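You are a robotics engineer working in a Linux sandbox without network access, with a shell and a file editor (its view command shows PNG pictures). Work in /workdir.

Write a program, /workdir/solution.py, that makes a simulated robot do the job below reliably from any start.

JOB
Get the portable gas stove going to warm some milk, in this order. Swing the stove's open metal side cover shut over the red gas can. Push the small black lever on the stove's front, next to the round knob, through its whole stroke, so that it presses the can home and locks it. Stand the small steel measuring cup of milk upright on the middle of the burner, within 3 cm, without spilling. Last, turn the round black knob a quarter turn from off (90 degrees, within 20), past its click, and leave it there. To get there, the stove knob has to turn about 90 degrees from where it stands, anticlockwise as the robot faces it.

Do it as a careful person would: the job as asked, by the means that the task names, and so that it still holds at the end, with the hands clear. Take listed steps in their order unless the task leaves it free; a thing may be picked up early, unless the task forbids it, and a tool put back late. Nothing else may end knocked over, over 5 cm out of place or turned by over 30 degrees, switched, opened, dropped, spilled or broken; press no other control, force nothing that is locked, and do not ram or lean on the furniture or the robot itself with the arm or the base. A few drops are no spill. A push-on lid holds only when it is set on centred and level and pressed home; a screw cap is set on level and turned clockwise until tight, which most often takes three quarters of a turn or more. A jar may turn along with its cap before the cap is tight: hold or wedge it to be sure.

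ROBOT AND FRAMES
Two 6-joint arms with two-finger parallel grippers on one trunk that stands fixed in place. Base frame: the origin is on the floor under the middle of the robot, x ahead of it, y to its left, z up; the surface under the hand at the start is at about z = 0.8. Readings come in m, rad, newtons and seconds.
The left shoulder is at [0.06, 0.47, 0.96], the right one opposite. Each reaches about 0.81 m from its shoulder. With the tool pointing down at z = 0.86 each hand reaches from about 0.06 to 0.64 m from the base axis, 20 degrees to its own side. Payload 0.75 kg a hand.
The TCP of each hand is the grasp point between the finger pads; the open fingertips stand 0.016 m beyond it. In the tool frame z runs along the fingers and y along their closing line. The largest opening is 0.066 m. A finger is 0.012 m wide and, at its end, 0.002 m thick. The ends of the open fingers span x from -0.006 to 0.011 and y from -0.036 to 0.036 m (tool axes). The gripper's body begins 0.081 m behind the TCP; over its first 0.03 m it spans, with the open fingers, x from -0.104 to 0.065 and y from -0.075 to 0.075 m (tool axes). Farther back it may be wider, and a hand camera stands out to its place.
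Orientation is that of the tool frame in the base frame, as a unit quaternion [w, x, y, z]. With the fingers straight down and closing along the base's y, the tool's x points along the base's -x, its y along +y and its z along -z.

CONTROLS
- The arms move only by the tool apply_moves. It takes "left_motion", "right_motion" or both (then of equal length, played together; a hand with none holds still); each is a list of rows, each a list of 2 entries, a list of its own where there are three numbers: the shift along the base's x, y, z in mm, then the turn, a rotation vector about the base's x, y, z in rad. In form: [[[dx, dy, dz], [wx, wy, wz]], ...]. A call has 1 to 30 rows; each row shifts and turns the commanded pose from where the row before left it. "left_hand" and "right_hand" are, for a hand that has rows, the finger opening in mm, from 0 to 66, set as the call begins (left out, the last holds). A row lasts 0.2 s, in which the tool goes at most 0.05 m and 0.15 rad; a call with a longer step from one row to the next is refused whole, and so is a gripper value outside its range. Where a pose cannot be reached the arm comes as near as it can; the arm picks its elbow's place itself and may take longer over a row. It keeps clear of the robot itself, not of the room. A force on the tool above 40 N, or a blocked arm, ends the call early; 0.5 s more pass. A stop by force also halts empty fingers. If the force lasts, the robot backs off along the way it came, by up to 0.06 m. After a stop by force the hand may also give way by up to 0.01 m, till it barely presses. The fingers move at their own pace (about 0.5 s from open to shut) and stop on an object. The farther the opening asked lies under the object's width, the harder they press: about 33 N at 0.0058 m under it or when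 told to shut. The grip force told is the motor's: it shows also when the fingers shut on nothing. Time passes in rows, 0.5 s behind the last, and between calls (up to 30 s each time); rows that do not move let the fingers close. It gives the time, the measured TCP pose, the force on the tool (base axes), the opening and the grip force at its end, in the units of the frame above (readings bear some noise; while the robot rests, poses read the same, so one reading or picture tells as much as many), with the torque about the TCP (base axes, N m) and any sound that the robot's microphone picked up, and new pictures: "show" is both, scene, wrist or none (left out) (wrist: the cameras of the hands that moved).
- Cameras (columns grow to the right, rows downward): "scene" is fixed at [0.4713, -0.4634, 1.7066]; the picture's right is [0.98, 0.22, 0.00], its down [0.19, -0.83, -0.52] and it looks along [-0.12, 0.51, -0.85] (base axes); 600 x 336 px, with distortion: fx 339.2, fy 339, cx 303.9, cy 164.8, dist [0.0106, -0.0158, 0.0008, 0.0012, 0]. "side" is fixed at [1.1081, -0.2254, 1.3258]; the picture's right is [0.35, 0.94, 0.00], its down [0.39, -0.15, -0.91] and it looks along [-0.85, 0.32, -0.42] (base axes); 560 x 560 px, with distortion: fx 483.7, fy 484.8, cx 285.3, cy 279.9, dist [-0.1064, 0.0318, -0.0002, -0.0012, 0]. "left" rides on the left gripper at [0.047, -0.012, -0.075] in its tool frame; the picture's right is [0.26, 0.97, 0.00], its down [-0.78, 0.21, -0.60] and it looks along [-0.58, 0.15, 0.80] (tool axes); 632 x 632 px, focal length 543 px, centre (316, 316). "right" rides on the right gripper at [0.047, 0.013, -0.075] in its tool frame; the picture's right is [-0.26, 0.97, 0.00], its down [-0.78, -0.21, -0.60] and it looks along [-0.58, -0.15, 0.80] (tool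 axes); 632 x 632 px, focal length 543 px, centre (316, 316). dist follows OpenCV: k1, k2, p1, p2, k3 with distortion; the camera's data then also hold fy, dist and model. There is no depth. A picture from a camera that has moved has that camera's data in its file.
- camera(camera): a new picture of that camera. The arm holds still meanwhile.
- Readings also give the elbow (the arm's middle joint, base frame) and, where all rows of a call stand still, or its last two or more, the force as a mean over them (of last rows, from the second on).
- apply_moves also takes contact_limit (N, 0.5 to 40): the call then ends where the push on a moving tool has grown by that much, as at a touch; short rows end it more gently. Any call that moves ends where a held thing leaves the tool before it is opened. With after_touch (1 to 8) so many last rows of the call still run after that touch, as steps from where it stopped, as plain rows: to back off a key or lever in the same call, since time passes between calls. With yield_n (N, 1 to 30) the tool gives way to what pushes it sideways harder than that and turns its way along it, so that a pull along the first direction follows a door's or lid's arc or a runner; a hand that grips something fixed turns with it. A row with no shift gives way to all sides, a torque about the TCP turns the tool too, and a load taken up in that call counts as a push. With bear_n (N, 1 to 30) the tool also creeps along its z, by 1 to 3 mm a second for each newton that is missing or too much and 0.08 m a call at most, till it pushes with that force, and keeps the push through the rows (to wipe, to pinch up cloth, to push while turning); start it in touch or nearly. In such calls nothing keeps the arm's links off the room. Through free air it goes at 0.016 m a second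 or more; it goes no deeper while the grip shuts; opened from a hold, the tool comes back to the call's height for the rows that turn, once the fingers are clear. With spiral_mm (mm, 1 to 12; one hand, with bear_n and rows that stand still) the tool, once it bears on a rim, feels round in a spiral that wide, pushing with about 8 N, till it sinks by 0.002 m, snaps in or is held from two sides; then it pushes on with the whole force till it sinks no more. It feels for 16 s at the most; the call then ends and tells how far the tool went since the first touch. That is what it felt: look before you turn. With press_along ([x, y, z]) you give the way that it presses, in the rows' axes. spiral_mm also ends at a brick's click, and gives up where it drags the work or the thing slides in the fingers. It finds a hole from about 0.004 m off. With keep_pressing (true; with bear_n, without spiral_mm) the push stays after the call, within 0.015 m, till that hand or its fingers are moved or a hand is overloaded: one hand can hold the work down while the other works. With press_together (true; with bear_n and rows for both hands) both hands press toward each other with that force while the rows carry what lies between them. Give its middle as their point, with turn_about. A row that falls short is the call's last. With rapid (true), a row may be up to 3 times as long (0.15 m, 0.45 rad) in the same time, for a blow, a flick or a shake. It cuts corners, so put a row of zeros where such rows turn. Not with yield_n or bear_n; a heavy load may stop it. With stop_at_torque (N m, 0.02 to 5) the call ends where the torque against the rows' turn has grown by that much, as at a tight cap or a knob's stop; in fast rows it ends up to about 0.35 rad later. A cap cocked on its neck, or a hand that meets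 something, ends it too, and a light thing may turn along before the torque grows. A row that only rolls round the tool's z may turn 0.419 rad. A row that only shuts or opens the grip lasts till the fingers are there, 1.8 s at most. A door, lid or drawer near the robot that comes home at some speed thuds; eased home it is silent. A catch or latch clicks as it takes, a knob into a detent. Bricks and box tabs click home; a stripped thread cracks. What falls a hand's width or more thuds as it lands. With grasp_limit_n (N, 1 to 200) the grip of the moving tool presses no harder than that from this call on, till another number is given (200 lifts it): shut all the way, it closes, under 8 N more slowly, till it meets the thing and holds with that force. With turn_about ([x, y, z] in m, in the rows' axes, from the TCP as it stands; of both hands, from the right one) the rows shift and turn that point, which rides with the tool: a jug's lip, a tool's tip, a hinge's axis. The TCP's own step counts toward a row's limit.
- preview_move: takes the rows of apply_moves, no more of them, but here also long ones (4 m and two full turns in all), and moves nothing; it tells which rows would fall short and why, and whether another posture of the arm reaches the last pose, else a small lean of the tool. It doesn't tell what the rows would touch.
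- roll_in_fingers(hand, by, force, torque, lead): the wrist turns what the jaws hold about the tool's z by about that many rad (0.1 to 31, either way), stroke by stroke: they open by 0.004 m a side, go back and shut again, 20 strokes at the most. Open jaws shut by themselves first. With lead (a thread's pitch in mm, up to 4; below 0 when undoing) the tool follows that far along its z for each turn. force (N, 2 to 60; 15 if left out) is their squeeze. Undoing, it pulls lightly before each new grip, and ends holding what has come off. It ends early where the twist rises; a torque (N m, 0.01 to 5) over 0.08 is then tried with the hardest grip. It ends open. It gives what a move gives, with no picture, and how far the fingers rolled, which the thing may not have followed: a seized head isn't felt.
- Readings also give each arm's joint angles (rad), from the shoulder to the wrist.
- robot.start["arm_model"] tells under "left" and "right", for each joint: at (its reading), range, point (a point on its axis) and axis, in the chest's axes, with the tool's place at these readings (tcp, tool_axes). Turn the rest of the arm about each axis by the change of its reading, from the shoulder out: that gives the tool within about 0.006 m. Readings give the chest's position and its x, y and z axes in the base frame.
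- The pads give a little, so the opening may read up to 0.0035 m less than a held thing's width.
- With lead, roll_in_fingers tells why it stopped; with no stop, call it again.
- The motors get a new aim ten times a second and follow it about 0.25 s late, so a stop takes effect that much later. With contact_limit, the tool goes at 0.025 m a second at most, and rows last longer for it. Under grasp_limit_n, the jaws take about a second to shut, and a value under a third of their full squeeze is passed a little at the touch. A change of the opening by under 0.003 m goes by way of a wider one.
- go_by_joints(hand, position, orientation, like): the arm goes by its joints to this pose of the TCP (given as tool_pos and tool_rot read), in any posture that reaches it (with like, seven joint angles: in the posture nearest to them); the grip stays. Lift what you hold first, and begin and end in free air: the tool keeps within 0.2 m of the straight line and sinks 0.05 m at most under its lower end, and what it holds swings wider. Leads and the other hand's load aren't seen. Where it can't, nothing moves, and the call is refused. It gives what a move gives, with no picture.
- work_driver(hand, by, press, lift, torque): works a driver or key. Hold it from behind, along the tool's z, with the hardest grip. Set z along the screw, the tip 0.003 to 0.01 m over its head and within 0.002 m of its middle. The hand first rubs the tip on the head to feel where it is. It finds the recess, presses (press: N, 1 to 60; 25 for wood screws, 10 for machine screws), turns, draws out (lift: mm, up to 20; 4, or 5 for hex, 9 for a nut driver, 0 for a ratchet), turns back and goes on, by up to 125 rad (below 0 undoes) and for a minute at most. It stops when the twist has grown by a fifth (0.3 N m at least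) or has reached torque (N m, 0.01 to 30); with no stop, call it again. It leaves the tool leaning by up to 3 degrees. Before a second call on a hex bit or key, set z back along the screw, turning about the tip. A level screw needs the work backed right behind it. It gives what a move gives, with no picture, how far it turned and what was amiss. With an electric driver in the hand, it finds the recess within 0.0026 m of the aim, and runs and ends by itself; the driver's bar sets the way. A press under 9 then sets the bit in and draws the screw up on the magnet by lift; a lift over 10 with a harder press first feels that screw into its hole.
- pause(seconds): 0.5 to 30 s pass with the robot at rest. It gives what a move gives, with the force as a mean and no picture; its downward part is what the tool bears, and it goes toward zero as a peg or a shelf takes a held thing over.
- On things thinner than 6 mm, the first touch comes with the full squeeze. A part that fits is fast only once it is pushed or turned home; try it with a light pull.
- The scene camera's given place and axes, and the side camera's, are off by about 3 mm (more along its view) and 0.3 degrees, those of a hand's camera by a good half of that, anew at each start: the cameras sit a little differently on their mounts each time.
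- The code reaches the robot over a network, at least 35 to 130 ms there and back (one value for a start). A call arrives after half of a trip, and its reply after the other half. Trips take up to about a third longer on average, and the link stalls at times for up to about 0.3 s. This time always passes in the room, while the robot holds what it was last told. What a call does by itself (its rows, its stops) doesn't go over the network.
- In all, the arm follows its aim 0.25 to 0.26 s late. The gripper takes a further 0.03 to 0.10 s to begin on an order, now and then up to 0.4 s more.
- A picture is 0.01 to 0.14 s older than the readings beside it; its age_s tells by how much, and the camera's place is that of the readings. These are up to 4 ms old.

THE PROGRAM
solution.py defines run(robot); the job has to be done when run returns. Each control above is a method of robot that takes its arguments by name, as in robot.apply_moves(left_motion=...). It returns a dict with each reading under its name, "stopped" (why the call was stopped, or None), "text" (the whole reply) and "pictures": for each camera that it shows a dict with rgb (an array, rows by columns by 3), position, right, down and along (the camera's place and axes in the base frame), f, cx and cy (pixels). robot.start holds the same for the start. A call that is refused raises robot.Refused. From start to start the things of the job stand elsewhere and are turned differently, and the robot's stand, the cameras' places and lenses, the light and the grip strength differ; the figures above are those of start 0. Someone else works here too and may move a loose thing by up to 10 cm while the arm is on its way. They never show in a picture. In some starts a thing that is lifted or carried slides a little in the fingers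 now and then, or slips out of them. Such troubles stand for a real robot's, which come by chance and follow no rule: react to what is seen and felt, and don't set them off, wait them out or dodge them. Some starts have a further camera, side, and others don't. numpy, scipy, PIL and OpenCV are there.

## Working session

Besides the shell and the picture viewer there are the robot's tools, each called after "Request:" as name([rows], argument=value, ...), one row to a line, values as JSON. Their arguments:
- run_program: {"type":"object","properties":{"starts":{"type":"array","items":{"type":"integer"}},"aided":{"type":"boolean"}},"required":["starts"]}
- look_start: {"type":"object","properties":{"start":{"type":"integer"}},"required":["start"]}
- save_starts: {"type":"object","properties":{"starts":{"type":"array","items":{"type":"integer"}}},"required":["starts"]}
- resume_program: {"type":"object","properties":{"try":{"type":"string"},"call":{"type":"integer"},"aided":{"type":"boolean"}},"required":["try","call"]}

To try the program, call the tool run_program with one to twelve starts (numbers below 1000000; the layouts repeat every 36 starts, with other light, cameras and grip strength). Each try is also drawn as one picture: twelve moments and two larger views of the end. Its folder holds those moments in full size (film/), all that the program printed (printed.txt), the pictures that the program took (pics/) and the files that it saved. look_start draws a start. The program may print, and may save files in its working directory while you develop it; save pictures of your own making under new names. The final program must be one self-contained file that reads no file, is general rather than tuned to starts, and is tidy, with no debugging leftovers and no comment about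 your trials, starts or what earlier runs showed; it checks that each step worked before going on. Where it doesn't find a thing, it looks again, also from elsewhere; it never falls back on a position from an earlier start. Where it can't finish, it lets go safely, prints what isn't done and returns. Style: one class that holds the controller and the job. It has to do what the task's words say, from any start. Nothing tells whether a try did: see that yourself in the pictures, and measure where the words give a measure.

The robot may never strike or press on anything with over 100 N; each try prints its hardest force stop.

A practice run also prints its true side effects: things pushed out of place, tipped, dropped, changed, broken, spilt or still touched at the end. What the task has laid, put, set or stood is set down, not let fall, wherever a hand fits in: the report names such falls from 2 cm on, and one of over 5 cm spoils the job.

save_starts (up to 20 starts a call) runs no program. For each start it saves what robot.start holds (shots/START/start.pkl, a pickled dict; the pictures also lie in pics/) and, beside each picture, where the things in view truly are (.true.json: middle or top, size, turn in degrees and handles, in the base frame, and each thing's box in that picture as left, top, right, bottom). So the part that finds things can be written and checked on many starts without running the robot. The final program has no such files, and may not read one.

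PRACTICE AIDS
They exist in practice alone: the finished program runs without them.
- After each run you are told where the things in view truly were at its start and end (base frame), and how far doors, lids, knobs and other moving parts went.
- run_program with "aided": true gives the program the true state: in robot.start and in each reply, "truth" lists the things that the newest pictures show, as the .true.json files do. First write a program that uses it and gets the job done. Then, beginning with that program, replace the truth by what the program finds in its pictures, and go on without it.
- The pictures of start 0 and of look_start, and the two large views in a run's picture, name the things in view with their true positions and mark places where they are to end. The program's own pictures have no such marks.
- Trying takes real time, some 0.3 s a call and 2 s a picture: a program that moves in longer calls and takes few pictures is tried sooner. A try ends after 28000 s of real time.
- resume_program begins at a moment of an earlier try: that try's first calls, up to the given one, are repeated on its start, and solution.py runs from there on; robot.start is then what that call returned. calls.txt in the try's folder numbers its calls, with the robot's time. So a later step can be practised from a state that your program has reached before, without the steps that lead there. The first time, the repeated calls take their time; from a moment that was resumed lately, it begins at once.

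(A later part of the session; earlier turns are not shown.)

```bash
cd /workdir && ls && cat vision.py
```

```text
K.pkl
ba.py
base.py
crop.py
dv.py
e1.py
e2.py
e3.py
e4.py
e5.py
e6.py
mk.sh
mont.py
pics
runs
sfm.py
shots
solution.py
start0
t.py
tab.py
v
vis.py
vision.py
"""Light the portable gas stove: shut its cover, lock the can, stand the cup on the burner, turn the knob.

The arms' readings are too coarse for such small parts, so the stove and the cup are found by
fitting their outlines to the pictures, and every reach is corrected by what the hand's camera sees.
Poses are 4 x 4 matrices and lengths are in metres; shapes are written in millimetres.
"""
from functools import lru_cache

import cv2
import numpy as np
from scipy.ndimage import map_coordinates
from scipy.spatial import ConvexHull
from scipy.spatial.transform import Rotation

MM = 0.001
TABLE_Z = 0.8

# Stove frame: origin on the table under its middle, x from its front to its back, y to the left.
KNOB = np.array([-123.0, -101.0, 40.0]) * MM
LEVER = np.array([-116.7, -33.8, 54.0]) * MM
LEVER_STROKE = 24 * MM
BURNER = np.array([9.0, 41.0, 85.0]) * MM
HINGE = np.array([0.0, -49.6, 69.5]) * MM
CAN = np.array([15.0, -103.0, 44.0]) * MM

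# Cup frame: origin under the middle of its bowl, x along its handle.
RIM_RADIUS = 39 * MM
RIM_Z = 51.5 * MM
HANDLE_Z = 50.5 * MM

BLACK, GREY, LIGHT, RED, VAGUE = range(5)
BRIGHTER, REDDER, EITHER = range(3)


# ---------------------------------------------------------------- geometry

def shift(*offset):
    pose = np.eye(4)
    pose[:3, 3] = np.ravel(offset)
    return pose


def spin(rotvec):
    pose = np.eye(4)
    pose[:3, :3] = Rotation.from_rotvec(rotvec).as_matrix()
    return pose


def turn(axis, degrees):
    return spin(np.eye(3)["xyz".index(axis)] * np.radians(degrees))


def about(point, rotation):
    return shift(point) @ rotation @ shift(-np.asarray(point))


def rotvec_of(pose):
    return Rotation.from_matrix(pose[:3, :3]).as_rotvec()


def nudged(pose, step):
    """The pose shifted by step[:3] and turned on the spot by step[3:], both in the outer axes."""
    return shift(step[:3]) @ about(pose[:3, 3], spin(step[3:])) @ pose


def step_between(start, end):
    return np.r_[end[:3, 3] - start[:3, 3], rotvec_of(end @ np.linalg.inv(start))]


def carried(pose, points):
    return np.asarray(points) @ pose[:3, :3].T + pose[:3, 3]


def yaw_of(pose):
    return np.degrees(np.arctan2(pose[1, 0], pose[0, 0]))


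def tilt_of(pose):
    return np.degrees(np.arccos(np.clip(pose[2, 2], -1, 1)))


def standing(x, y, yaw, z=TABLE_Z):
    return shift(x, y, z) @ turn("z", yaw)


def wrapped(degrees):
    return (degrees + 180) % 360 - 180


def circle(radius, z, count=32):
    angle = np.linspace(0, 2 * np.pi, count, endpoint=False)
    return np.c_[radius * np.cos(angle), radius * np.sin(angle), np.full(count, z)]


# ---------------------------------------------------------------- shapes of the stove and the cup

def box(xs, ys, zs):
    return np.array([(x, y, z) for x in xs for y in ys for z in zs]) * MM


def prism(xs, section):
    """A (y, z) section drawn out along x."""
    return np.array([(x, y, z) for x in xs for y, z in section]) * MM


def lathe(axis_point, profile, count=32):
    """A body of revolution about a line along x, from (x, radius) pairs."""
    rings = np.vstack([circle(radius * MM, x * MM, count) for x, radius in profile])
    return rings[:, [2, 0, 1]] + axis_point * [0, 1, 1]


@lru_cache(maxsize=None)
def stove_parts(cover_open, lever_down, with_cup):
    """The stove as convex parts: (tone, corners, face planes)."""
    lever = LEVER - [0, 0, LEVER_STROKE * lever_down]
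    bow = [(-108 + 0.0019 * (y - 45) ** 2, y) for y in np.linspace(-46, 138, 9)] + [(113, -46), (113, 138)]
    parts = [
        (LIGHT, np.array([(x, y, z) for x, y in bow for z in (8, 64)]) * MM),
        (BLACK, lathe(KNOB, [(-132.3, 16.5), (-131, 17.3), (-108, 19.5)])),
        (BLACK, lathe(KNOB, [(-108, 33), (-104, 38), (-94.5, 39.3)])),
        (BLACK, prism((-100.5, -93), [(-70, 17.5), (-44, 21), (-44, 59), (-70, 61.5)])),
        (BLACK, lever + np.vstack([box((-8.6, 8.6), (-4.5, 4.5), (-4.5, 4.5)), box((-5.5, 5.5), (-7.3, 7.3), (-4.5, 4.5)),
                                   box((-5.5, 5.5), (-4.5, 4.5), (-7, 7))])),
        (BLACK, lever + box((0, 22), (-2.8, 2.8), (-2, 2))),
        (BLACK, prism((-107.3, -107), [(2.6, 23.3), (-1, 30.5), (6.2, 30.5)])),
        (BLACK, prism((-107.3, -107), [(2.6, 48.2), (-1, 41), (6.2, 41)])),
    ]
    over_burner = shift(BURNER * [1, 1, 0])
    support = [[(45, 94), (45, 89.5), (70, 85), (117, 86.5), (133, 96.5), (128, 101), (108, 97)],
               [(70, 85), (78, 64), (110, 64), (111, 86)], [(128, 101), (133, 96.5), (137, 103), (132, 106)]]
    for azimuth in (43.8, 139.9, -136.2, -40.1):
        for piece in support:
            plate = np.array([(r, side, z) for r, z in piece for side in (-1.8, 1.8)]) * MM
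            parts.append((BLACK, carried(over_burner @ turn("z", azimuth), plate)))
    parts.append((GREY, carried(over_burner, np.vstack([circle(78, 64.4), circle(63, 74.5)]) * MM)))
    parts.append((LIGHT, carried(over_burner, np.vstack([circle(61.2, 74), circle(61.2, 75.8)]) * MM)))
    ring = np.stack([circle(r, z, 24) for r in (61.5, 63.8) for z in (74.5, 85.3)], axis=1) * MM
    parts += [(BLACK, carried(over_burner, np.vstack([ring[i - 1], ring[i]]))) for i in range(len(ring))]
    shell = [(-52, 72), (-82, 82), (-103, 86), (-124, 80), (-137, 68), (-143, 48), (-142, 27)]
    if cover_open:
        swung = about(HINGE, turn("x", -108))
        for (y0, z0), (y1, z1) in zip(shell, shell[1:]):
            slat = prism((-94, 113), [(y0, z0), (y1, z1), (y0 + 1, z0 - 1)])
            parts.append((VAGUE, carried(swung, slat)))
        parts.append((VAGUE, box((-94, 113), (-140, -50), (8, 30))))
        parts.append((LIGHT, lathe(KNOB, [(-94, 42), (-88, 42)])))
        parts.append((RED, lathe(CAN, [(-62, 20), (-50, 32.5), (84, 32.5)])))
    else:
        parts.append((LIGHT, prism((-94, 113), shell + [(-135, 8), (-52, 8)])))
        parts.append((BLACK, lathe(HINGE, [(-93.4, 2.4), (113.8, 2.4)], 12)))
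        parts.append((BLACK, (np.vstack([circle(8.6, 85), circle(8.6, 86.2)]) + [-55.5, -106.4, 0]) * MM))
    if with_cup:
        parts.append((VAGUE, BURNER + np.vstack([circle(48, 0), circle(48, 55)]) * MM))
    return [(tone, corners, np.unique(ConvexHull(corners).equations.round(7), axis=0)) for tone, corners in parts]


def first_parts_hit(parts, origin, rays):
    """For each ray, the index of the nearest part that it meets, or -1."""
    nearest, found = np.full(len(rays), np.inf), np.full(len(rays), -1)
    for index, (_, _, planes) in enumerate(parts):
        slope = rays @ planes[:, :3].T + 1e-12
        depth = -(planes[:, :3] @ origin + planes[:, 3]) / slope
        enter = np.where(slope < 0, depth, 0).max(axis=1)
        hit = (enter < np.where(slope > 0, depth, np.inf).min(axis=1)) & (enter < nearest)
        nearest[hit], found[hit] = enter[hit], index
    return found


def stove_edges(parts, view, camera):
    """Points of the stove where the camera should see an edge, the way it rises there, and its kind."""
    spacing, margin = view["spacing"], view["spacing"] / 3
    points, normals, owners = [], [], []
    for index, (_, corners, _) in enumerate(parts):
        pixels = project(view, camera, corners)
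        hull = cv2.convexHull(pixels.astype(np.float32), returnPoints=False).ravel()
        sides = pixels[np.roll(hull, -1)] - pixels[hull]
        lengths = np.linalg.norm(sides, axis=1) + 1e-9
        ends = np.cumsum(lengths)
        along = np.arange(spacing / 2, min(ends[-1], 5000), spacing)
        side = np.searchsorted(ends, along)
        rest = ((ends[side] - along) / lengths[side])[:, None]
        points.append(rest * corners[hull][side] + (1 - rest) * corners[np.roll(hull, -1)][side])
        normals.append(sides[side][:, ::-1] * [1, -1] / lengths[side, None])
        owners.append(np.full(len(side), index))
    points, normals, owners = np.vstack(points), np.vstack(normals), np.concatenate(owners)
    shown = in_sight(view, project(view, camera, points))
    points, normals, owners = points[shown], normals[shown], owners[shown]
    rays = points - camera[:3, 3]
    aside = normals @ camera[:3, :2].T * (rays @ camera[:3, 2])[:, None] / view["f"]
    hit = first_parts_hit(parts, camera[:3, 3], np.vstack([rays + k * aside for k in (-0.3, -margin, 0.5, margin)]))
    hit = hit.reshape(4, -1)
    inner, deeper, outer, farther = np.array([part[0] for part in parts] + [LIGHT])[hit]
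    red = (inner == RED) | (outer == RED)
    keep = (hit[0] == owners) & (inner == deeper) & (outer == farther) & (inner != outer)
    keep &= red | (np.maximum(inner, outer) != VAGUE)
    rises = np.where(np.where(red, outer == RED, outer > inner), 1, -1)
    return points[keep], (normals * rises[:, None])[keep], np.where(red, REDDER, BRIGHTER)[keep]


def cup_edges(view, camera, handle=True):
    """Like stove_edges, for the cup's rim, the far shore of its milk and its handle."""
    eye = camera[:3, 3]
    pitch = view["spacing"] * np.linalg.norm(eye - [0, 0, RIM_Z]) / view["f"]
    count = max(16, int(2 * np.pi * RIM_RADIUS / pitch))
    rim, milk = circle(RIM_RADIUS, RIM_Z, count), circle(36.5 * MM, 27 * MM, count // 2)
    at_rim = milk + (eye - milk) * ((RIM_Z - milk[0, 2]) / (eye[2] - milk[0, 2]))
    milk = milk[np.hypot(at_rim[:, 0], at_rim[:, 1]) < 0.85 * RIM_RADIUS]
    points = np.vstack([rim, milk])
    tangents = np.cross([0, 0, 1], points)
    kinds = np.r_[np.full(len(rim), EITHER), np.full(len(milk), EITHER if view["close"] else BRIGHTER)]
    if handle:
        half = np.array([(43, 7.5), (72, 8), (97, 9), (113, 10), (120, 8.5), (124.5, 4.5), (126, 0)]) * MM
        line = np.vstack([half, half[-2::-1] * [1, -1]])
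        ends = np.r_[0, np.cumsum(np.linalg.norm(np.diff(line, axis=0), axis=1))]
        along = np.arange(pitch / 2, ends[-1], pitch)
        edge = np.c_[np.interp(along, ends, line[:, 0]), np.interp(along, ends, line[:, 1]), np.full(len(along), HANDLE_Z)]
        points, tangents = np.vstack([points, edge]), np.vstack([tangents, np.gradient(edge, axis=0)])
        kinds = np.r_[kinds, np.full(len(edge), EITHER)]
    pixels = project(view, camera, points)
    run = project(view, camera, points + 1e-3 * tangents) - pixels
    normals = run[:, ::-1] * [1, -1] / np.linalg.norm(run, axis=1, keepdims=True)
    shown = in_sight(view, pixels)
    return points[shown], normals[shown], kinds[shown]


# ---------------------------------------------------------------- pictures

def prepared(picture, close):
    """A picture with its camera's pose, its edge slopes and the pixels that the fingers leave free."""
    view = dict(picture, close=close, spacing=6.0 if close else 2.5, maps={})
    axes = np.array([picture["right"], picture["down"], picture["along"]]).T
    view["pose"] = shift(picture["position"]) @ spin(Rotation.from_matrix(axes).as_rotvec())
    rgb = cv2.GaussianBlur(picture["rgb"].astype(np.float32), (0, 0), 0.9 if close else 0.5)
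    grey = rgb.mean(axis=2)
    red = (rgb[..., 0] - rgb[..., 1:].max(axis=2)).clip(0) / (rgb[..., 0] + 25)
    level = cv2.GaussianBlur(grey, (0, 0), 6) + 20
    slopes = [np.stack([cv2.Sobel(layer, -1, 1, 0), cv2.Sobel(layer, -1, 0, 1)]) / 8 for layer in (grey, red)]
    view.update(grey=grey, red=red, slopes=[slopes[0] / level, slopes[1], 2.5 * slopes[0] / level])
    view["free"] = np.ones(grey.shape, np.uint8)
    return view


def pixels_of(view, seen):
    """Pixels of points that are given in the camera's own axes."""
    depth = np.maximum(seen[..., 2], 0.01)
    x, y = seen[..., 0] / depth, seen[..., 1] / depth
    if view.get("dist") is not None:
        k1, k2, p1, p2, k3 = view["dist"]
        r = np.minimum(x * x + y * y, 1.5)
        gain = 1 + r * (k1 + r * (k2 + r * k3))
        x, y = x * gain + 2 * p1 * x * y + p2 * (r + 2 * x * x), y * gain + p1 * (r + 2 * y * y) + 2 * p2 * x * y
    return np.stack([view["f"] * x + view["cx"], view.get("fy", view["f"]) * y + view["cy"]], axis=-1) - 0.5


def project(view, camera, points):
    return pixels_of(view, (np.asarray(points) - camera[:3, 3]) @ camera[:3, :3])


def sampled(layer, pixels):
    return map_coordinates(layer, [pixels[..., 1], pixels[..., 0]], order=1, output=np.float32)


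def in_sight(view, pixels):
    return sampled(view["free"], pixels) > 0.99


def edge_strength(along, across, either):
    """From 0 to 1, how much a slope looks like an edge that rises the expected way."""
    along = np.where(either, np.abs(along), along)
    clean = (along - 1.2 * np.abs(across)).clip(0) ** 2
    return clean / (clean + 0.03 ** 2)


def edge_map(view, kind, sector):
    """Where edges of this kind that rise toward this sixteenth of the compass lie nearby."""
    sector %= 8 if kind == EITHER else 16
    if (kind, sector) not in view["maps"]:
        c, s = np.float32([np.cos(sector * np.pi / 8), np.sin(sector * np.pi / 8)])
        gx, gy = view["slopes"][kind]
        strength = edge_strength(c * gx + s * gy, c * gy - s * gx, kind == EITHER)
        if view["close"]:
            strength = cv2.dilate(strength, np.ones((5, 5), np.uint8))
        near = cv2.GaussianBlur(strength, (0, 0), 2.5 if view["close"] else 0.7)
        clutter = cv2.blur(strength, (41, 41) if view["close"] else (15, 15))
        view["maps"][kind, sector] = np.pad(((near - clutter) * view["free"])[1:-1, 1:-1], 1)
    return view["maps"][kind, sector]


def rough_scores(view, edges, cameras):
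    """How well the edges suit the picture for each of many camera poses."""
    height, width = view["grey"].shape
    inverse = np.linalg.inv(cameras)[:, :3].astype(np.float32).reshape(-1, 4)
    scores = np.zeros(len(cameras))
    for point, normal, kind in zip(*edges):
        pixels = np.rint(pixels_of(view, (inverse @ np.float32([*point, 1])).reshape(-1, 3))).astype(int)
        layer = edge_map(view, kind, round(np.arctan2(normal[1], normal[0]) * 8 / np.pi))
        scores += layer[pixels[:, 1].clip(0, height - 1), pixels[:, 0].clip(0, width - 1)]
    return scores / max(len(edges[0]), 1)


def nearest_edges(view, pixels, normals, kinds, reach):
    """The offset along each normal to the best edge within reach, and that edge's strength."""
    offsets = np.arange(-reach, reach + 0.01, 0.5)
    probes = pixels[:, None] + offsets[:, None] * normals[:, None]
    along, across = np.zeros((2, *probes.shape[:2]))
    for kind in np.unique(kinds):
        rows = kinds == kind
        gx, gy = (sampled(layer, probes[rows]) for layer in view["slopes"][kind])
        c, s = normals[rows, :1], normals[rows, 1:]
        along[rows], across[rows] = c * gx + s * gy, c * gy - s * gx
    either = (kinds == EITHER)[:, None]
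    rise = np.where(either, np.abs(along), along)
    crest = np.pad((rise[:, 1:-1] >= rise[:, :-2]) & (rise[:, 1:-1] >= rise[:, 2:]), ((0, 0), (1, 1)))
    strength = edge_strength(along, across, either) * crest
    best = np.argmax(strength * np.abs(rise) ** 0.3 * np.exp(-(offsets / reach) ** 2), axis=1)
    return offsets[best], strength[np.arange(len(best)), best]


def fitted(view, edges_of, camera, guess, doubt, pivot, reaches):
    """Move the camera's pose, given in the thing's frame, till the thing's edges lie on the picture's.

    doubt tells how far the pose may stray from guess: three shifts, then three turns about pivot.
    Returns the pose and the share of the edges that were found in their place.
    """
    def posed(state):
        return shift(state[:3] * doubt[:3]) @ about(pivot, spin(state[3:] * doubt[3:])) @ guess

    change = camera @ np.linalg.inv(guess)
    state = np.r_[carried(change, pivot) - pivot, rotvec_of(change)] / doubt
    for reach in reaches:
        points, normals, kinds = edges_of(view, posed(state))
        if len(points) < 20:
            return camera, 0.0
        for _ in range(4):
            pixels = project(view, posed(state), points)
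            offset, strength = nearest_edges(view, pixels, normals, kinds, reach)
            moved = [project(view, posed(state + 0.01 * unit), points) - pixels for unit in np.eye(6)]
            slope = np.einsum("kij,ij->ik", moved, normals) / 0.01
            step = np.zeros(6)
            for _ in range(4):
                weight = 0.3 * strength / (1 + ((offset - slope @ step) / (0.3 * reach)) ** 2) ** 2
                step = np.linalg.solve(slope.T * weight @ slope + np.eye(6), slope.T @ (weight * offset) - state)
            state = state + step
    miss = (offset - slope @ step) / (2.0 if view["close"] else 1.0)
    return posed(state), float(np.mean(strength * np.exp(-0.5 * miss ** 2)))


def fitted_from_hand(view, edges_of, guess, sway, slack):
    """The hand camera's pose in a thing's frame, from a guess good to sway degrees and slack metres."""
    swings = np.radians(np.arange(-sway, sway + 0.01, 0.6))
    rolls = np.radians(np.linspace(-1, 1, 7) * min(sway, 9))
    turns = np.array(np.meshgrid(swings, swings, rolls)).reshape(3, -1).T
    moves = np.tile(np.eye(4), (3, len(turns), 1, 1))
    moves[..., :3, :3] = Rotation.from_rotvec(turns).as_matrix()
    moves[..., 2, 3] = np.array([[-1], [0], [1]]) * min(slack, 0.012)
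    cameras = guess @ moves.reshape(-1, 4, 4)
    edges = edges_of(view, guess)
    scores = rough_scores(view, [column[::1 + len(column) // 250] for column in edges], cameras)
    doubt = np.array([slack, slack, 0.01, 0.07, 0.07, 0.12])
    results = []
    for _ in range(4):
        camera = cameras[np.argmax(scores)]
        scores[np.einsum("nij,ij->n", cameras[:, :3, :3], camera[:3, :3]) > 1 + 2 * np.cos(0.04)] = -np.inf
        results.append(fitted(view, edges_of, camera, guess, doubt, guess[:3, 3], (12, 6, 3)))
    return max(results, key=lambda result: result[1])
```

```bash
cd /workdir && cat base.py && cat dv.py && cat vis.py && cat mk.sh && cat e6.py && cat mont.py crop.py
```

```text
import numpy as np, pickle, cv2
from scipy.spatial.transform import Rotation as Rot
np.set_printoptions(precision=4,suppress=True,linewidth=160)
DOWN=np.diag([-1.,1,-1])
def rv(v): return Rot.from_rotvec(v).as_matrix()
def Rx(d): return rv([np.radians(d),0,0])
def Ry(d): return rv([0,np.radians(d),0])
def Rz(d): return rv([0,0,np.radians(d)])
def log(R): return Rot.from_matrix(R).as_rotvec()
CAMP={'left':np.array([0.047,-0.012,-0.075]),'right':np.array([0.047,0.013,-0.075])}
class Dev:
    def __init__(s,robot):
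        s.r=robot; s.last=robot.start; s.logs=[]; s.keep(robot.start,'start')
        s.cmd={h:s.pose(h) for h in('left','right')}
    def keep(s,o,tag):
        s.last=o if 'left_tool_pos' in o else s.last
        d=dict(o); d['tag']=tag; s.logs.append(d)
    def save(s): pickle.dump(s.logs,open('log.pkl','wb'))
    def pose(s,h):
        q=s.last[h+'_tool_rot']
        return np.array(s.last[h+'_tool_pos']),Rot.from_quat([*q[1:],q[0]]).as_matrix()
    def go(s,h,p,R=None,v=0.04,w=0.14,hand=None,tag='',hold=0,**kw):
        p0,R0=s.cmd[h]; p=np.array(p,float); R=R0 if R is None else R
        d=p-p0; r=log(R@R0.T)
        n=max(1,int(np.ceil(max(np.linalg.norm(d)/v,np.linalg.norm(r)/w))))
        rows=[[list(map(float,d/n*1000)),list(map(float,r/n))]]*n+[[[0,0,0],[0,0,0]]]*hold
        while rows:
            a={h+'_motion':rows[:30]}; rows=rows[30:]
            if hand is not None: a[h+'_hand']=hand
            k=dict(kw)
            if rows: k.pop('show',None)
            o=s.r.apply_moves(**a,**k); s.keep(o,tag)
            if o['stopped']: break
        s.cmd[h]=(p,R)
        s.rep(h,tag)
        if o['stopped']: s.cmd[h]=s.pose(h)
        return o
    def rep(s,h,tag):
        o=s.last; p,R=s.cmd[h]; pm,Rm=s.pose(h)
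        print(tag,h,'t',o['time'],'pos',pm,'err',((pm-p)*1000).round(1),np.degrees(log(Rm@R.T)).round(1),'F',o[h+'_ft_force'],'M',o[h+'_moment'],'w',o[h+'_gripper_width'],o[h+'_grasp_force'],o['stopped'])
        known=('time','left_','right_','chest','left joints','right joints')
        ex=[l for l in o['text'].split('\n') if not l.startswith(known)]
        if ex: print('    ',ex)
class Kin:
    def __init__(s,start,h):
        m=start['arm_model'][h]; k=[0,1,3,4,5,6]; c=np.array(start['chest position'])
        s.at=np.array(m['at'])[k]; s.pt=np.array(m['point'])[k]+c; s.ax=np.array(m['axis'])[k]; s.ax/=np.linalg.norm(s.ax,axis=1)[:,None]
        s.rng=np.array(m['range'])[k]; s.tcp=np.array(m['tcp'])+c; s.R=Rot.from_matrix(np.array(m['tool_axes']).T).as_matrix()
    def fk(s,q):
        R=np.eye(3);t=np.zeros(3);A=[];P=[]
        for i in range(6):
            A.append(R@s.ax[i]);P.append(R@s.pt[i]+t)
            Q=rv(s.ax[i]*(q[i]-s.at[i])); t=t+R@(s.pt[i]-Q@s.pt[i]); R=R@Q
        p=R@s.tcp+t; A=np.array(A);P=np.array(P)
        return p,R@s.R,np.r_[np.cross(A,p-P).T,A.T]
    def ik(s,p,R,q=None):
        q=np.array(s.at if q is None else q,float)
        for _ in range(100):
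            a,B,J=s.fk(q); e=np.r_[p-a,log(R@B.T)]
            if np.linalg.norm(e)<1e-6:break
            d=np.linalg.solve(J.T@J+1e-5*np.eye(6),J.T@e); q=np.clip(q+d/max(1,abs(d).max()/0.2),*s.rng.T)
        return q,np.linalg.norm(e)
def qof(o,h): return np.array(o[h+'_joint angles'])[[0,1,3,4,5,6]]
def poseof(o,h):
    q=o[h+'_tool_rot']; return np.array(o[h+'_tool_pos']),Rot.from_quat([*q[1:],q[0]]).as_matrix()
def settle(d,h,p,R,n=4,tol=0.0012,**kw):
    p=np.array(p,float)
    for i in range(n):
        pm,Rm=d.pose(h); e=p-pm; r=log(R@Rm.T)
        if np.linalg.norm(e)<tol and np.linalg.norm(r)<0.015: break
        pc,Rc=d.cmd[h]
        rep=d.rep; d.rep=lambda *a:None
        d.go(h,pc+e,rv(r)@Rc,hold=1); d.rep=rep
        pm,Rm=d.pose(h); print('   settle',((pm-p)*1000).round(1),np.degrees(log(Rm@R.T)).round(1),d.last[h+'_ft_force'],d.last['stopped'])
def rel(d,h,p,R,**kw):
    pm,Rm=d.pose(h); pc,Rc=d.cmd[h]
    return d.go(h,pc+np.array(p)-pm,R@Rm.T@Rc,**kw)
def tr(o,*names):
    for t in o.get('truth',[]):
        if any(n in t['name'] for n in names): print('      T',{k:v for k,v in t.items() if k in('name','centre','yaw','tilt','now','handles','foot_top_z')})
def cupt(o):
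    for t in o['truth']:
        if t['name']=='measuring cup':
            a=np.radians(t['yaw']); return np.array(t['handles'][0])-0.0925*np.array([np.cos(a),np.sin(a),0]),t
from vision import *
import vision,pickle,json,time,glob,sys
from functools import partial
from mont import mont
from vis import load,dots
np.set_printoptions(precision=4,suppress=True,linewidth=160)
FM=[np.array([(0,128),(165,122),(165,205),(0,490)]),np.array([(490,212),(452,272),(522,632),(632,632),(632,280)])]
def wview(p,h):
    v=prepared(p,True)
    for P in FM: cv2.fillPoly(v['free'],[P if h=='left' else P*[-1,1]+[632,0]],0)
    return v
def draw(v,edges_of,cam,s=1,im=None):
    if im is None: im=cv2.resize(((v['rgb'][...,::-1]/255.)**.7*255).astype('uint8'),None,fx=s,fy=s,interpolation=cv2.INTER_CUBIC)
    P,N,K=edges_of(v,cam)
    if not len(P): return im
    U=project(v,cam,P);o,st=nearest_edges(v,U,N,K,3);g=(st>.4)&(abs(o)<=1.5)
    dots(im,U[g],(0,255,0),1.2,s);dots(im,U[~g],(0,0,255),1.2,s);return im
def tpose(o,h):
    q=o[h+'_tool_rot'];return shift(o[h+'_tool_pos'])@spin(Rotation.from_quat([*q[1:],q[0]]).as_rotvec())
def tstove(T):
    t=[t for t in T if t['name']=='portable gas stove'][0];return standing(*t['centre'][:2],t['yaw']+90)
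def tcup(T):
    t=[t for t in T if t['name']=='measuring cup'][0];h=t['handles'][0];return standing(h[0],h[1],t['yaw'],h[2]-.05)@shift(-.0925,0,0)
def fmt(s): return '%s %s'%((s[:3]*1000).round(1),np.degrees(s[3:]).round(1))
import numpy as np,cv2,json,pickle
from base import *
def load(f):
    c=json.load(open(f.replace('.png','.json'))); c['rgb']=cv2.imread(f)[...,::-1].copy()
    for k in('position','right','down','along'): c[k]=np.array(c[k])
    return c
def camR(c):
    R=np.array([c['right'],c['down'],c['along']]).T
    u,_,v=np.linalg.svd(R); return u@v
def proj(c,P,R=None,t=None):
    R=camR(c) if R is None else R; t=c['position'] if t is None else t
    X=(np.atleast_2d(P)-t)@R
    x,y=X[:,0]/X[:,2],X[:,1]/X[:,2]
    if 'dist' in c:
        k1,k2,p1,p2,k3=c['dist']; r=x*x+y*y; g=1+k1*r+k2*r*r+k3*r**3
        x,y=x*g+2*p1*x*y+p2*(r+2*x*x),y*g+p1*(r+2*y*y)+2*p2*x*y
    return np.c_[c['f']*x+c['cx'],c.get('fy',c['f'])*y+c['cy']]
def circ(c,r,ax='z',n=60):
    a=np.linspace(0,2*np.pi,n); z=0*a
    return np.array(c)+r*(np.c_[np.cos(a),np.sin(a),z] if ax=='z' else np.c_[z,np.cos(a),np.sin(a)])
def dots(im,uv,col=(0,255,0),r=1,s=1):
    for u,v in uv:
        if abs(u)<5000 and abs(v)<5000: cv2.circle(im,(int(round(((u+.5)*s-.5)*16)),int(round(((v+.5)*s-.5)*16))),int(r*16),col,-1,cv2.LINE_AA,4)
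def grid(f,x0,y0,x1,y1,s,g=0.7,step=20):
    im=cv2.imread(f)[y0:y1,x0:x1]; im=((im/255.)**g*255).astype('uint8')
    im=cv2.resize(im,None,fx=s,fy=s,interpolation=cv2.INTER_CUBIC)
    for x in range(-(-x0//step)*step,x1,step):
        cv2.putText(im,str(x),(int((x-x0+.5)*s)-12,10),0,0.35,(0,255,255),1)
        for y in range(-(-y0//step)*step,y1,step):
            cv2.circle(im,(int((x-x0+.5)*s),int((y-y0+.5)*s)),1,(0,255,0),-1)
    for y in range(-(-y0//step)*step,y1,step): cv2.putText(im,str(y),(0,int((y-y0+.5)*s)+4),0,0.35,(0,255,255),1)
    return im
#!/bin/bash
cat "$@" > solution.py
CAMR={'left':np.array([[0.26,0.97,0],[-0.78,0.21,-0.60],[-0.58,0.15,0.80]]).T,'right':np.array([[-0.26,0.97,0],[-0.78,-0.21,-0.60],[-0.58,-0.15,0.80]]).T}
def view(d,h,target,R,dist,tag='',**kw):
    p=np.array(target)-R@(CAMP[h]+dist*CAMR[h][:,2])
    return d.go(h,p,R,show='wrist',tag=tag,hold=2,**kw)
def run(robot):
    import sys; sys.stdout=open('out.txt','w')
    d=Dev(robot)
    T={t['name']:t for t in robot.start['truth']}
    S=np.array(T['portable gas stove']['centre']); S[2]=0.8
    try:
        h='left'
        view(d,h,S+[-0.04,-0.02,0.07],Rz(-20)@Ry(5)@DOWN,0.36)
        view(d,h,S+[-0.08,-0.05,0.07],Rz(-15)@Ry(-15)@DOWN,0.25)
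        R=Rz(-30)@Ry(-20)@DOWN
        d.go(h,S+[-0.05,0.03,0.21],R,hand=0); d.go(h,S+[-0.05,0.03,0.16],R); d.go(h,S+[-0.05,-0.09,0.16],R,v=0.015)
        d.go(h,S+[-0.1,-0.05,0.22],R,hand=66)
        for yaw,pit,tgt,dist in[(-15,5,[-0.04,-0.01,0.07],0.36),(-15,25,[-0.04,0.0,0.07],0.33),(-15,-10,[-0.06,-0.02,0.07],0.28),(-15,-25,[-0.09,-0.04,0.06],0.22),
            (-15,-20,[-0.11,-0.06,0.05],0.17),(-15,-40,[-0.11,-0.06,0.05],0.17),(20,-20,[-0.11,-0.06,0.05],0.19),(-50,-25,[-0.11,-0.06,0.05],0.19),(-60,-5,[-0.11,-0.06,0.05],0.21),(-15,15,[-0.11,-0.06,0.05],0.21),
            (-15,20,[0.0,0.04,0.08],0.22),(-45,0,[0.009,0.041,0.08],0.2),(-45,0,[0.009,0.041,0.08],0.28),(-90,-10,[0.009,0.041,0.08],0.25),(-60,-30,[0.0,0.041,0.08],0.27),(-10,-30,[0.0,0.041,0.08],0.27),(25,-10,[0.0,0.041,0.08],0.25)]:
            view(d,h,S+tgt,Rz(yaw)@Ry(pit)@DOWN,dist)
        d.go(h,[0.3,0.4,1.1],DOWN,show='both')
        h='right'
        for yaw,pit,dist in[(45,0,0.3),(90,-10,0.22),(90,-20,0.17),(90,0,0.16),(45,10,0.18),(15,25,0.2),(15,-10,0.2),(15,-40,0.2)]:
            c,t=cupt(robot.camera(camera='scene')); print(c,t['yaw'])
            view(d,h,c+[0,-0.03,0],Rz(yaw)@Ry(pit)@DOWN,dist)
    finally:
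        d.save(); sys.stdout.flush()
import cv2,sys,numpy as np
def mont(ims,cols,w,labels=None):
    o=[]
    for k,im in enumerate(ims):
        h=int(ims[0].shape[0]*w/ims[0].shape[1])
        im=cv2.resize(im,(w,h),interpolation=cv2.INTER_AREA if w<im.shape[1] else cv2.INTER_CUBIC)
        if labels: cv2.putText(im,str(labels[k]),(4,16),0,0.5,(0,255,255),1)
        o.append(im)
    while len(o)%cols:o.append(o[0]*0)
    return np.vstack([np.hstack(o[i:i+cols]) for i in range(0,len(o),cols)])
if __name__=='__main__':
    out,cols,w=sys.argv[1],int(sys.argv[2]),int(sys.argv[3])
    fs=sys.argv[4:]
    cv2.imwrite(out,mont([cv2.imread(f) for f in fs],cols,w,['/'.join(f.split('/')[-3::2]) for f in fs]))
import cv2,sys
f,x0,y0,x1,y1,s=sys.argv[1],*map(int,sys.argv[2:7])
g=float(sys.argv[8]) if len(sys.argv)>8 else 1
im=cv2.imread(f)[y0:y1,x0:x1]
im=((im/255.)**g*255).astype('uint8')
cv2.imwrite(sys.argv[7],cv2.resize(im,None,fx=s,fy=s,interpolation=cv2.INTER_CUBIC))
```

```bash
cd /workdir && cat ba.py && cat t.py && ls runs shots/0 shots/0/pics && cat shots/0/pics/000_scene.true.json | head -c 3000
```

```text
from dv import *
import inspect
src=inspect.getsource(stove_edges).replace('def stove_edges','def se').replace("points, normals, owners = [], [], []","points, normals, owners, inf = [], [], [], []").replace("        owners.append(","        off=sum(len(p[1]) for p in parts[:index]); inf.append(np.c_[hull[side]+off,np.roll(hull,-1)[side]+off,rest])\n        owners.append(").replace("    return points[keep],","    return np.vstack(inf)[shown][keep],points[keep],")
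exec(src)
P0=dict(az=[43.8,139.9,-136.2,-40.1],lat=[0,0,0,0],th=[1.8],sup=[45,94,45,89.5,70,85,117,86.5,133,96.5,128,101,108,97,78,64,110,64,111,86,137,103,132,106],cone=[78,64.4,63,74.5],dish=[75.8],ring=[61.5,63.8,74.5,85.3],b=[0,0],
 hinge=[-49.6,69.5,2.4,-93.4,113.8],hole=[-55.5,-106.4,86,8.6,0],knob=[-132,17.3,19.5],dial=[33,-104,38,-94.5,39.3],lev=[-116.7,-33.8,54,8.6,7.3,7],arr=[-107.2,2.6,23.3,48.2,3.6,7.2],pl=[17.5,21,-44,59,61.5])
def build(p,planes=True):
    lv=np.array(p['lev'][:3])*MM;a,b,c=p['lev'][3:];k=p['knob'];d=p['dial'];A=p['arr'];pl=p['pl']
    bow = [(-107 + 0.0019 * (y - 45) ** 2, y) for y in np.linspace(-46, 138, 9)] + [(113, -46), (113, 138)]
    parts=[(LIGHT, np.array([(x, y, z) for x, y in bow for z in (8, 62)]) * MM),(BLACK, lathe(KNOB, [(k[0], k[1]), (-108, k[2])])),(BLACK, lathe(KNOB, [(-108, d[0]), (d[1],d[2]), (d[3],d[4])])),
     (BLACK, prism((-100.5, -93), [(-70, pl[0]), (pl[2], pl[1]), (pl[2], pl[3]), (-70, pl[4])])),
     (BLACK, lv + np.vstack([box((-a,a), (-4.5, 4.5), (-4.5, 4.5)), box((-5.5, 5.5), (-b,b), (-4.5, 4.5)),box((-5.5, 5.5), (-4.5, 4.5), (-c,c))])),(BLACK, lv + box((0, 22), (-2.8, 2.8), (-2, 2))),
     (BLACK, prism((A[0],A[0]+.3), [(A[1],A[2]), (A[1]-A[4],A[2]+A[5]), (A[1]+A[4],A[2]+A[5])])),(BLACK, prism((A[0],A[0]+.3), [(A[1],A[3]), (A[1]-A[4],A[3]-A[5]), (A[1]+A[4],A[3]-A[5])]))]
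    ob=shift(BURNER*[1,1,0]+np.r_[p['b'],0]*MM);s=np.reshape(p['sup'],(-1,2))
    for az,lat in zip(p['az'],p['lat']):
        for piece in([0,1,2,3,4,5,6],[2,7,8,9],[5,4,10,11]):
            parts.append((BLACK,carried(ob@turn('z',az),np.array([(r,lat+sd*p['th'][0],z) for r,z in s[piece] for sd in(-1,1)])*MM)))
    c=p['cone'];g=p['ring']
    parts.append((GREY, carried(ob, np.vstack([circle(*c[:2],48), circle(*c[2:],48)]) * MM)))
    parts.append((LIGHT, carried(ob, np.vstack([circle(g[0], 72,36), circle(g[0], p['dish'][0],36)]) * MM)))
    ring = np.stack([circle(r, z, 36) for r in g[:2] for z in g[2:]], axis=1) * MM
    parts += [(BLACK, carried(ob, np.vstack([ring[i - 1], ring[i]]))) for i in range(len(ring))]
    shell = [(-52, 71), (-82, 81), (-103, 84), (-124, 78), (-137, 67), (-143, 48), (-142, 27)]
    parts.append((LIGHT, prism((-93, 113), shell + [(-135, 8), (-52, 8)])));h=p['hinge'];o=p['hole']
    parts.append((BLACK, lathe(np.array([0,h[0],h[1]])*MM, [(h[3],h[2]), (h[4],h[2])], 12)))
    parts.append((BLACK, carried(shift(np.array(o[:3])*MM)@turn('x',o[4]*5),np.vstack([circle(o[3],-.1), circle(o[3],.1)])*MM)))
    return [(t,c,np.unique(ConvexHull(c).equations.round(7),axis=0)) for t,c in parts] if planes else np.vstack([c for t,c in parts])
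def unp(x):
    o={};i=0
    for k,v in P0.items(): o[k]=x[i:i+len(v)];i+=len(v)
    return o
x0=np.concatenate(list(P0.values())).astype(float);x=x0.copy();sig=np.ones(len(x))*1.5
u=unp(sig);u['b'][:]=.03;u['lev'][:3]=.1;u['hinge'][0]=.1
V=[];C=[]
for run in('008_start19','008_start9'):
  L=pickle.load(open(f'runs/{run}/log.pkl','rb'));S=tstove(L[0]['truth'])
  for o in [o for o in L if 'left' in o['pictures']][3:]:
    v=wview(o['pictures']['left'],'left');V.append(v);C.append(fitted_from_hand(v,partial(stove_edges,stove_parts(False,False,False)),np.linalg.inv(S)@v['pose'],10,.015)[0]);v['maps']={}
for reach in(8,8,6,6,5,4,4,3,3,3):
    parts=build(unp(x));X=build(unp(x),False);dX=np.array([(build(unp(x+e*.01),False)-X)/.01 for e in np.eye(len(x))])
    n=len(x);H=np.zeros((n+6*len(V),)*2);g=np.zeros(len(H));sc=[]
    for i,(v,c) in enumerate(zip(V,C)):
        inf,Pt,N,K=se(parts,v,c);U=project(v,c,Pt);o,st=nearest_edges(v,U,N,K,reach);w=.3*st/(1+(o/(.3*reach))**2)**2
        G=np.array([((project(v,c,Pt+e*1e-5)-U)*N).sum(1)/1e-5 for e in np.eye(3)]).T
        a,b,r=inf[:,0].astype(int),inf[:,1].astype(int),inf[:,2:]
        J=np.c_[np.einsum('kij,ij->ik',dX[:,a]*r+dX[:,b]*(1-r),G),np.array([((project(v,nudged(c,e*1e-5),Pt)-U)*N).sum(1)/1e-5 for e in np.eye(6)]).T]
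        ix=np.r_[:n,n+6*i:n+6*i+6];H[np.ix_(ix,ix)]+=J.T*w@J;g[ix]+=J.T@(w*o);sc.append(np.mean(st*np.exp(-.5*(o/2)**2)))
    H[:n,:n]+=np.diag(1/sig**2);g[:n]-=(x-x0)/sig**2
    d=np.linalg.solve(H,g);x=x+d[:n];C=[nudged(c,d[n+6*i:n+6*i+6]) for i,c in enumerate(C)];print(reach,np.mean(sc).round(3),end='; ')
print()
for k,v in unp(x).items():print(k,v.round(1).tolist())
from dv import *
ims=[];lab=[]
for run in('008_start19','008_start9'):
  L=pickle.load(open(f'runs/{run}/log.pkl','rb'));S=tstove(L[0]['truth']);n=0
  for o in L:
    if 'left' not in o['pictures']:continue
    v=wview(o['pictures']['left'],'left');E=partial(stove_edges,stove_parts(n<3,False,False));t=time.time()
    cam,sc=fitted_from_hand(v,E,np.linalg.inv(S)@v['pose'],10,.015)
    T=tpose(o,'left');Tt=S@cam@np.linalg.inv(v['pose'])@T
    print(n,round(sc,2),fmt(step_between(T,Tt)),round(time.time()-t,1));n+=1
    if run[-2:]=='19' and n in(2,5,6,7,13,14):ims.append(draw(v,E,cam));lab.append(n-1)
cv2.imwrite('v/a.png',mont(ims,3,632,lab))
runs:
003_start0
004_start0
005_start0
006_start0
007_start0
008_start19
008_start9

shots/0:
pics
start.pkl

shots/0/pics:
000_left.json
000_left.png
000_left.true.json
000_right.json
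000_right.png
000_right.true.json
000_scene.json
000_scene.png
000_scene.true.json
000_side.json
000_side.png
000_side.true.json
{"time_s": 0.0, "things": [{"name": "gas can cover", "centre": [0.557, 0.215, 0.929], "handles": [[0.558, 0.188, 0.971]], "moves": "turns", "axis": [-1.0, 0.0, 0.0], "pivot": [0.558, 0.2, 0.87], "now": 108.0, "shut_open": [0.0, 108.0], "box": [347, 103, 425, 140]}, {"name": "gas can lever", "centre": [0.434, 0.217, 0.854], "handles": [[0.429, 0.216, 0.854]], "moves": "slides", "axis": [0.0, 0.0, -1.0], "now": 0.0001, "shut_open": [0.0, 0.024], "box": [337, 123, 345, 129]}, {"name": "measuring cup", "centre": [0.453, -0.219, 0.826], "size": [0.165, 0.078, 0.052], "yaw": -90.0, "tilt": 0, "foot_top_z": [0.8, 0.852], "handles": [[0.453, -0.268, 0.85]], "box": [307, 231, 338, 296]}, {"name": "stove burner", "top": [0.559, 0.291, 0.894], "size": [0.17, 0.17], "yaw": -90.0}, {"name": "stove knob", "centre": [0.426, 0.149, 0.84], "handles": [[0.423, 0.149, 0.84]], "moves": "turns", "axis": [-1.0, 0.0, 0.0], "pivot": [0.438, 0.149, 0.84], "now": 0.0, "shut_open": [0.0, 170.0], "box": [329, 138, 339, 152]}, {"name": "portable gas stove", "centre": [0.55, 0.25, 0.852], "size": [0.283, 0.226, 0.105], "yaw": -90.0, "tilt": 0, "foot_top_z": [0.8, 0.905], "box": [337, 79, 420, 174]}, {"name": "butane can", "centre": [0.561, 0.147, 0.844], "size": [0.065, 0.065, 0.182], "yaw": -90.0, "tilt": 90, "foot_top_z": [0.807, 0.88], "box": [349, 139, 411, 168]}, {"name": "can pusher", "centre": [0.632, 0.159, 0.835], "moves": "slides", "axis": [-1.0, 0.0, 0.0], "now": 0.0, "shut_open": [0.0, 0.006]}, {"name": "utensil drawer", "centre": [0.463, -0.134, 0.702], "handles": [[0.249, -0.134, 0.715]], "moves": "slides", "axis": [-1.0, 0.0, 0.0], "now": 0.0, "shut_open": [0.0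, 0.33], "box": [251, 214, 263, 251]}]}
```

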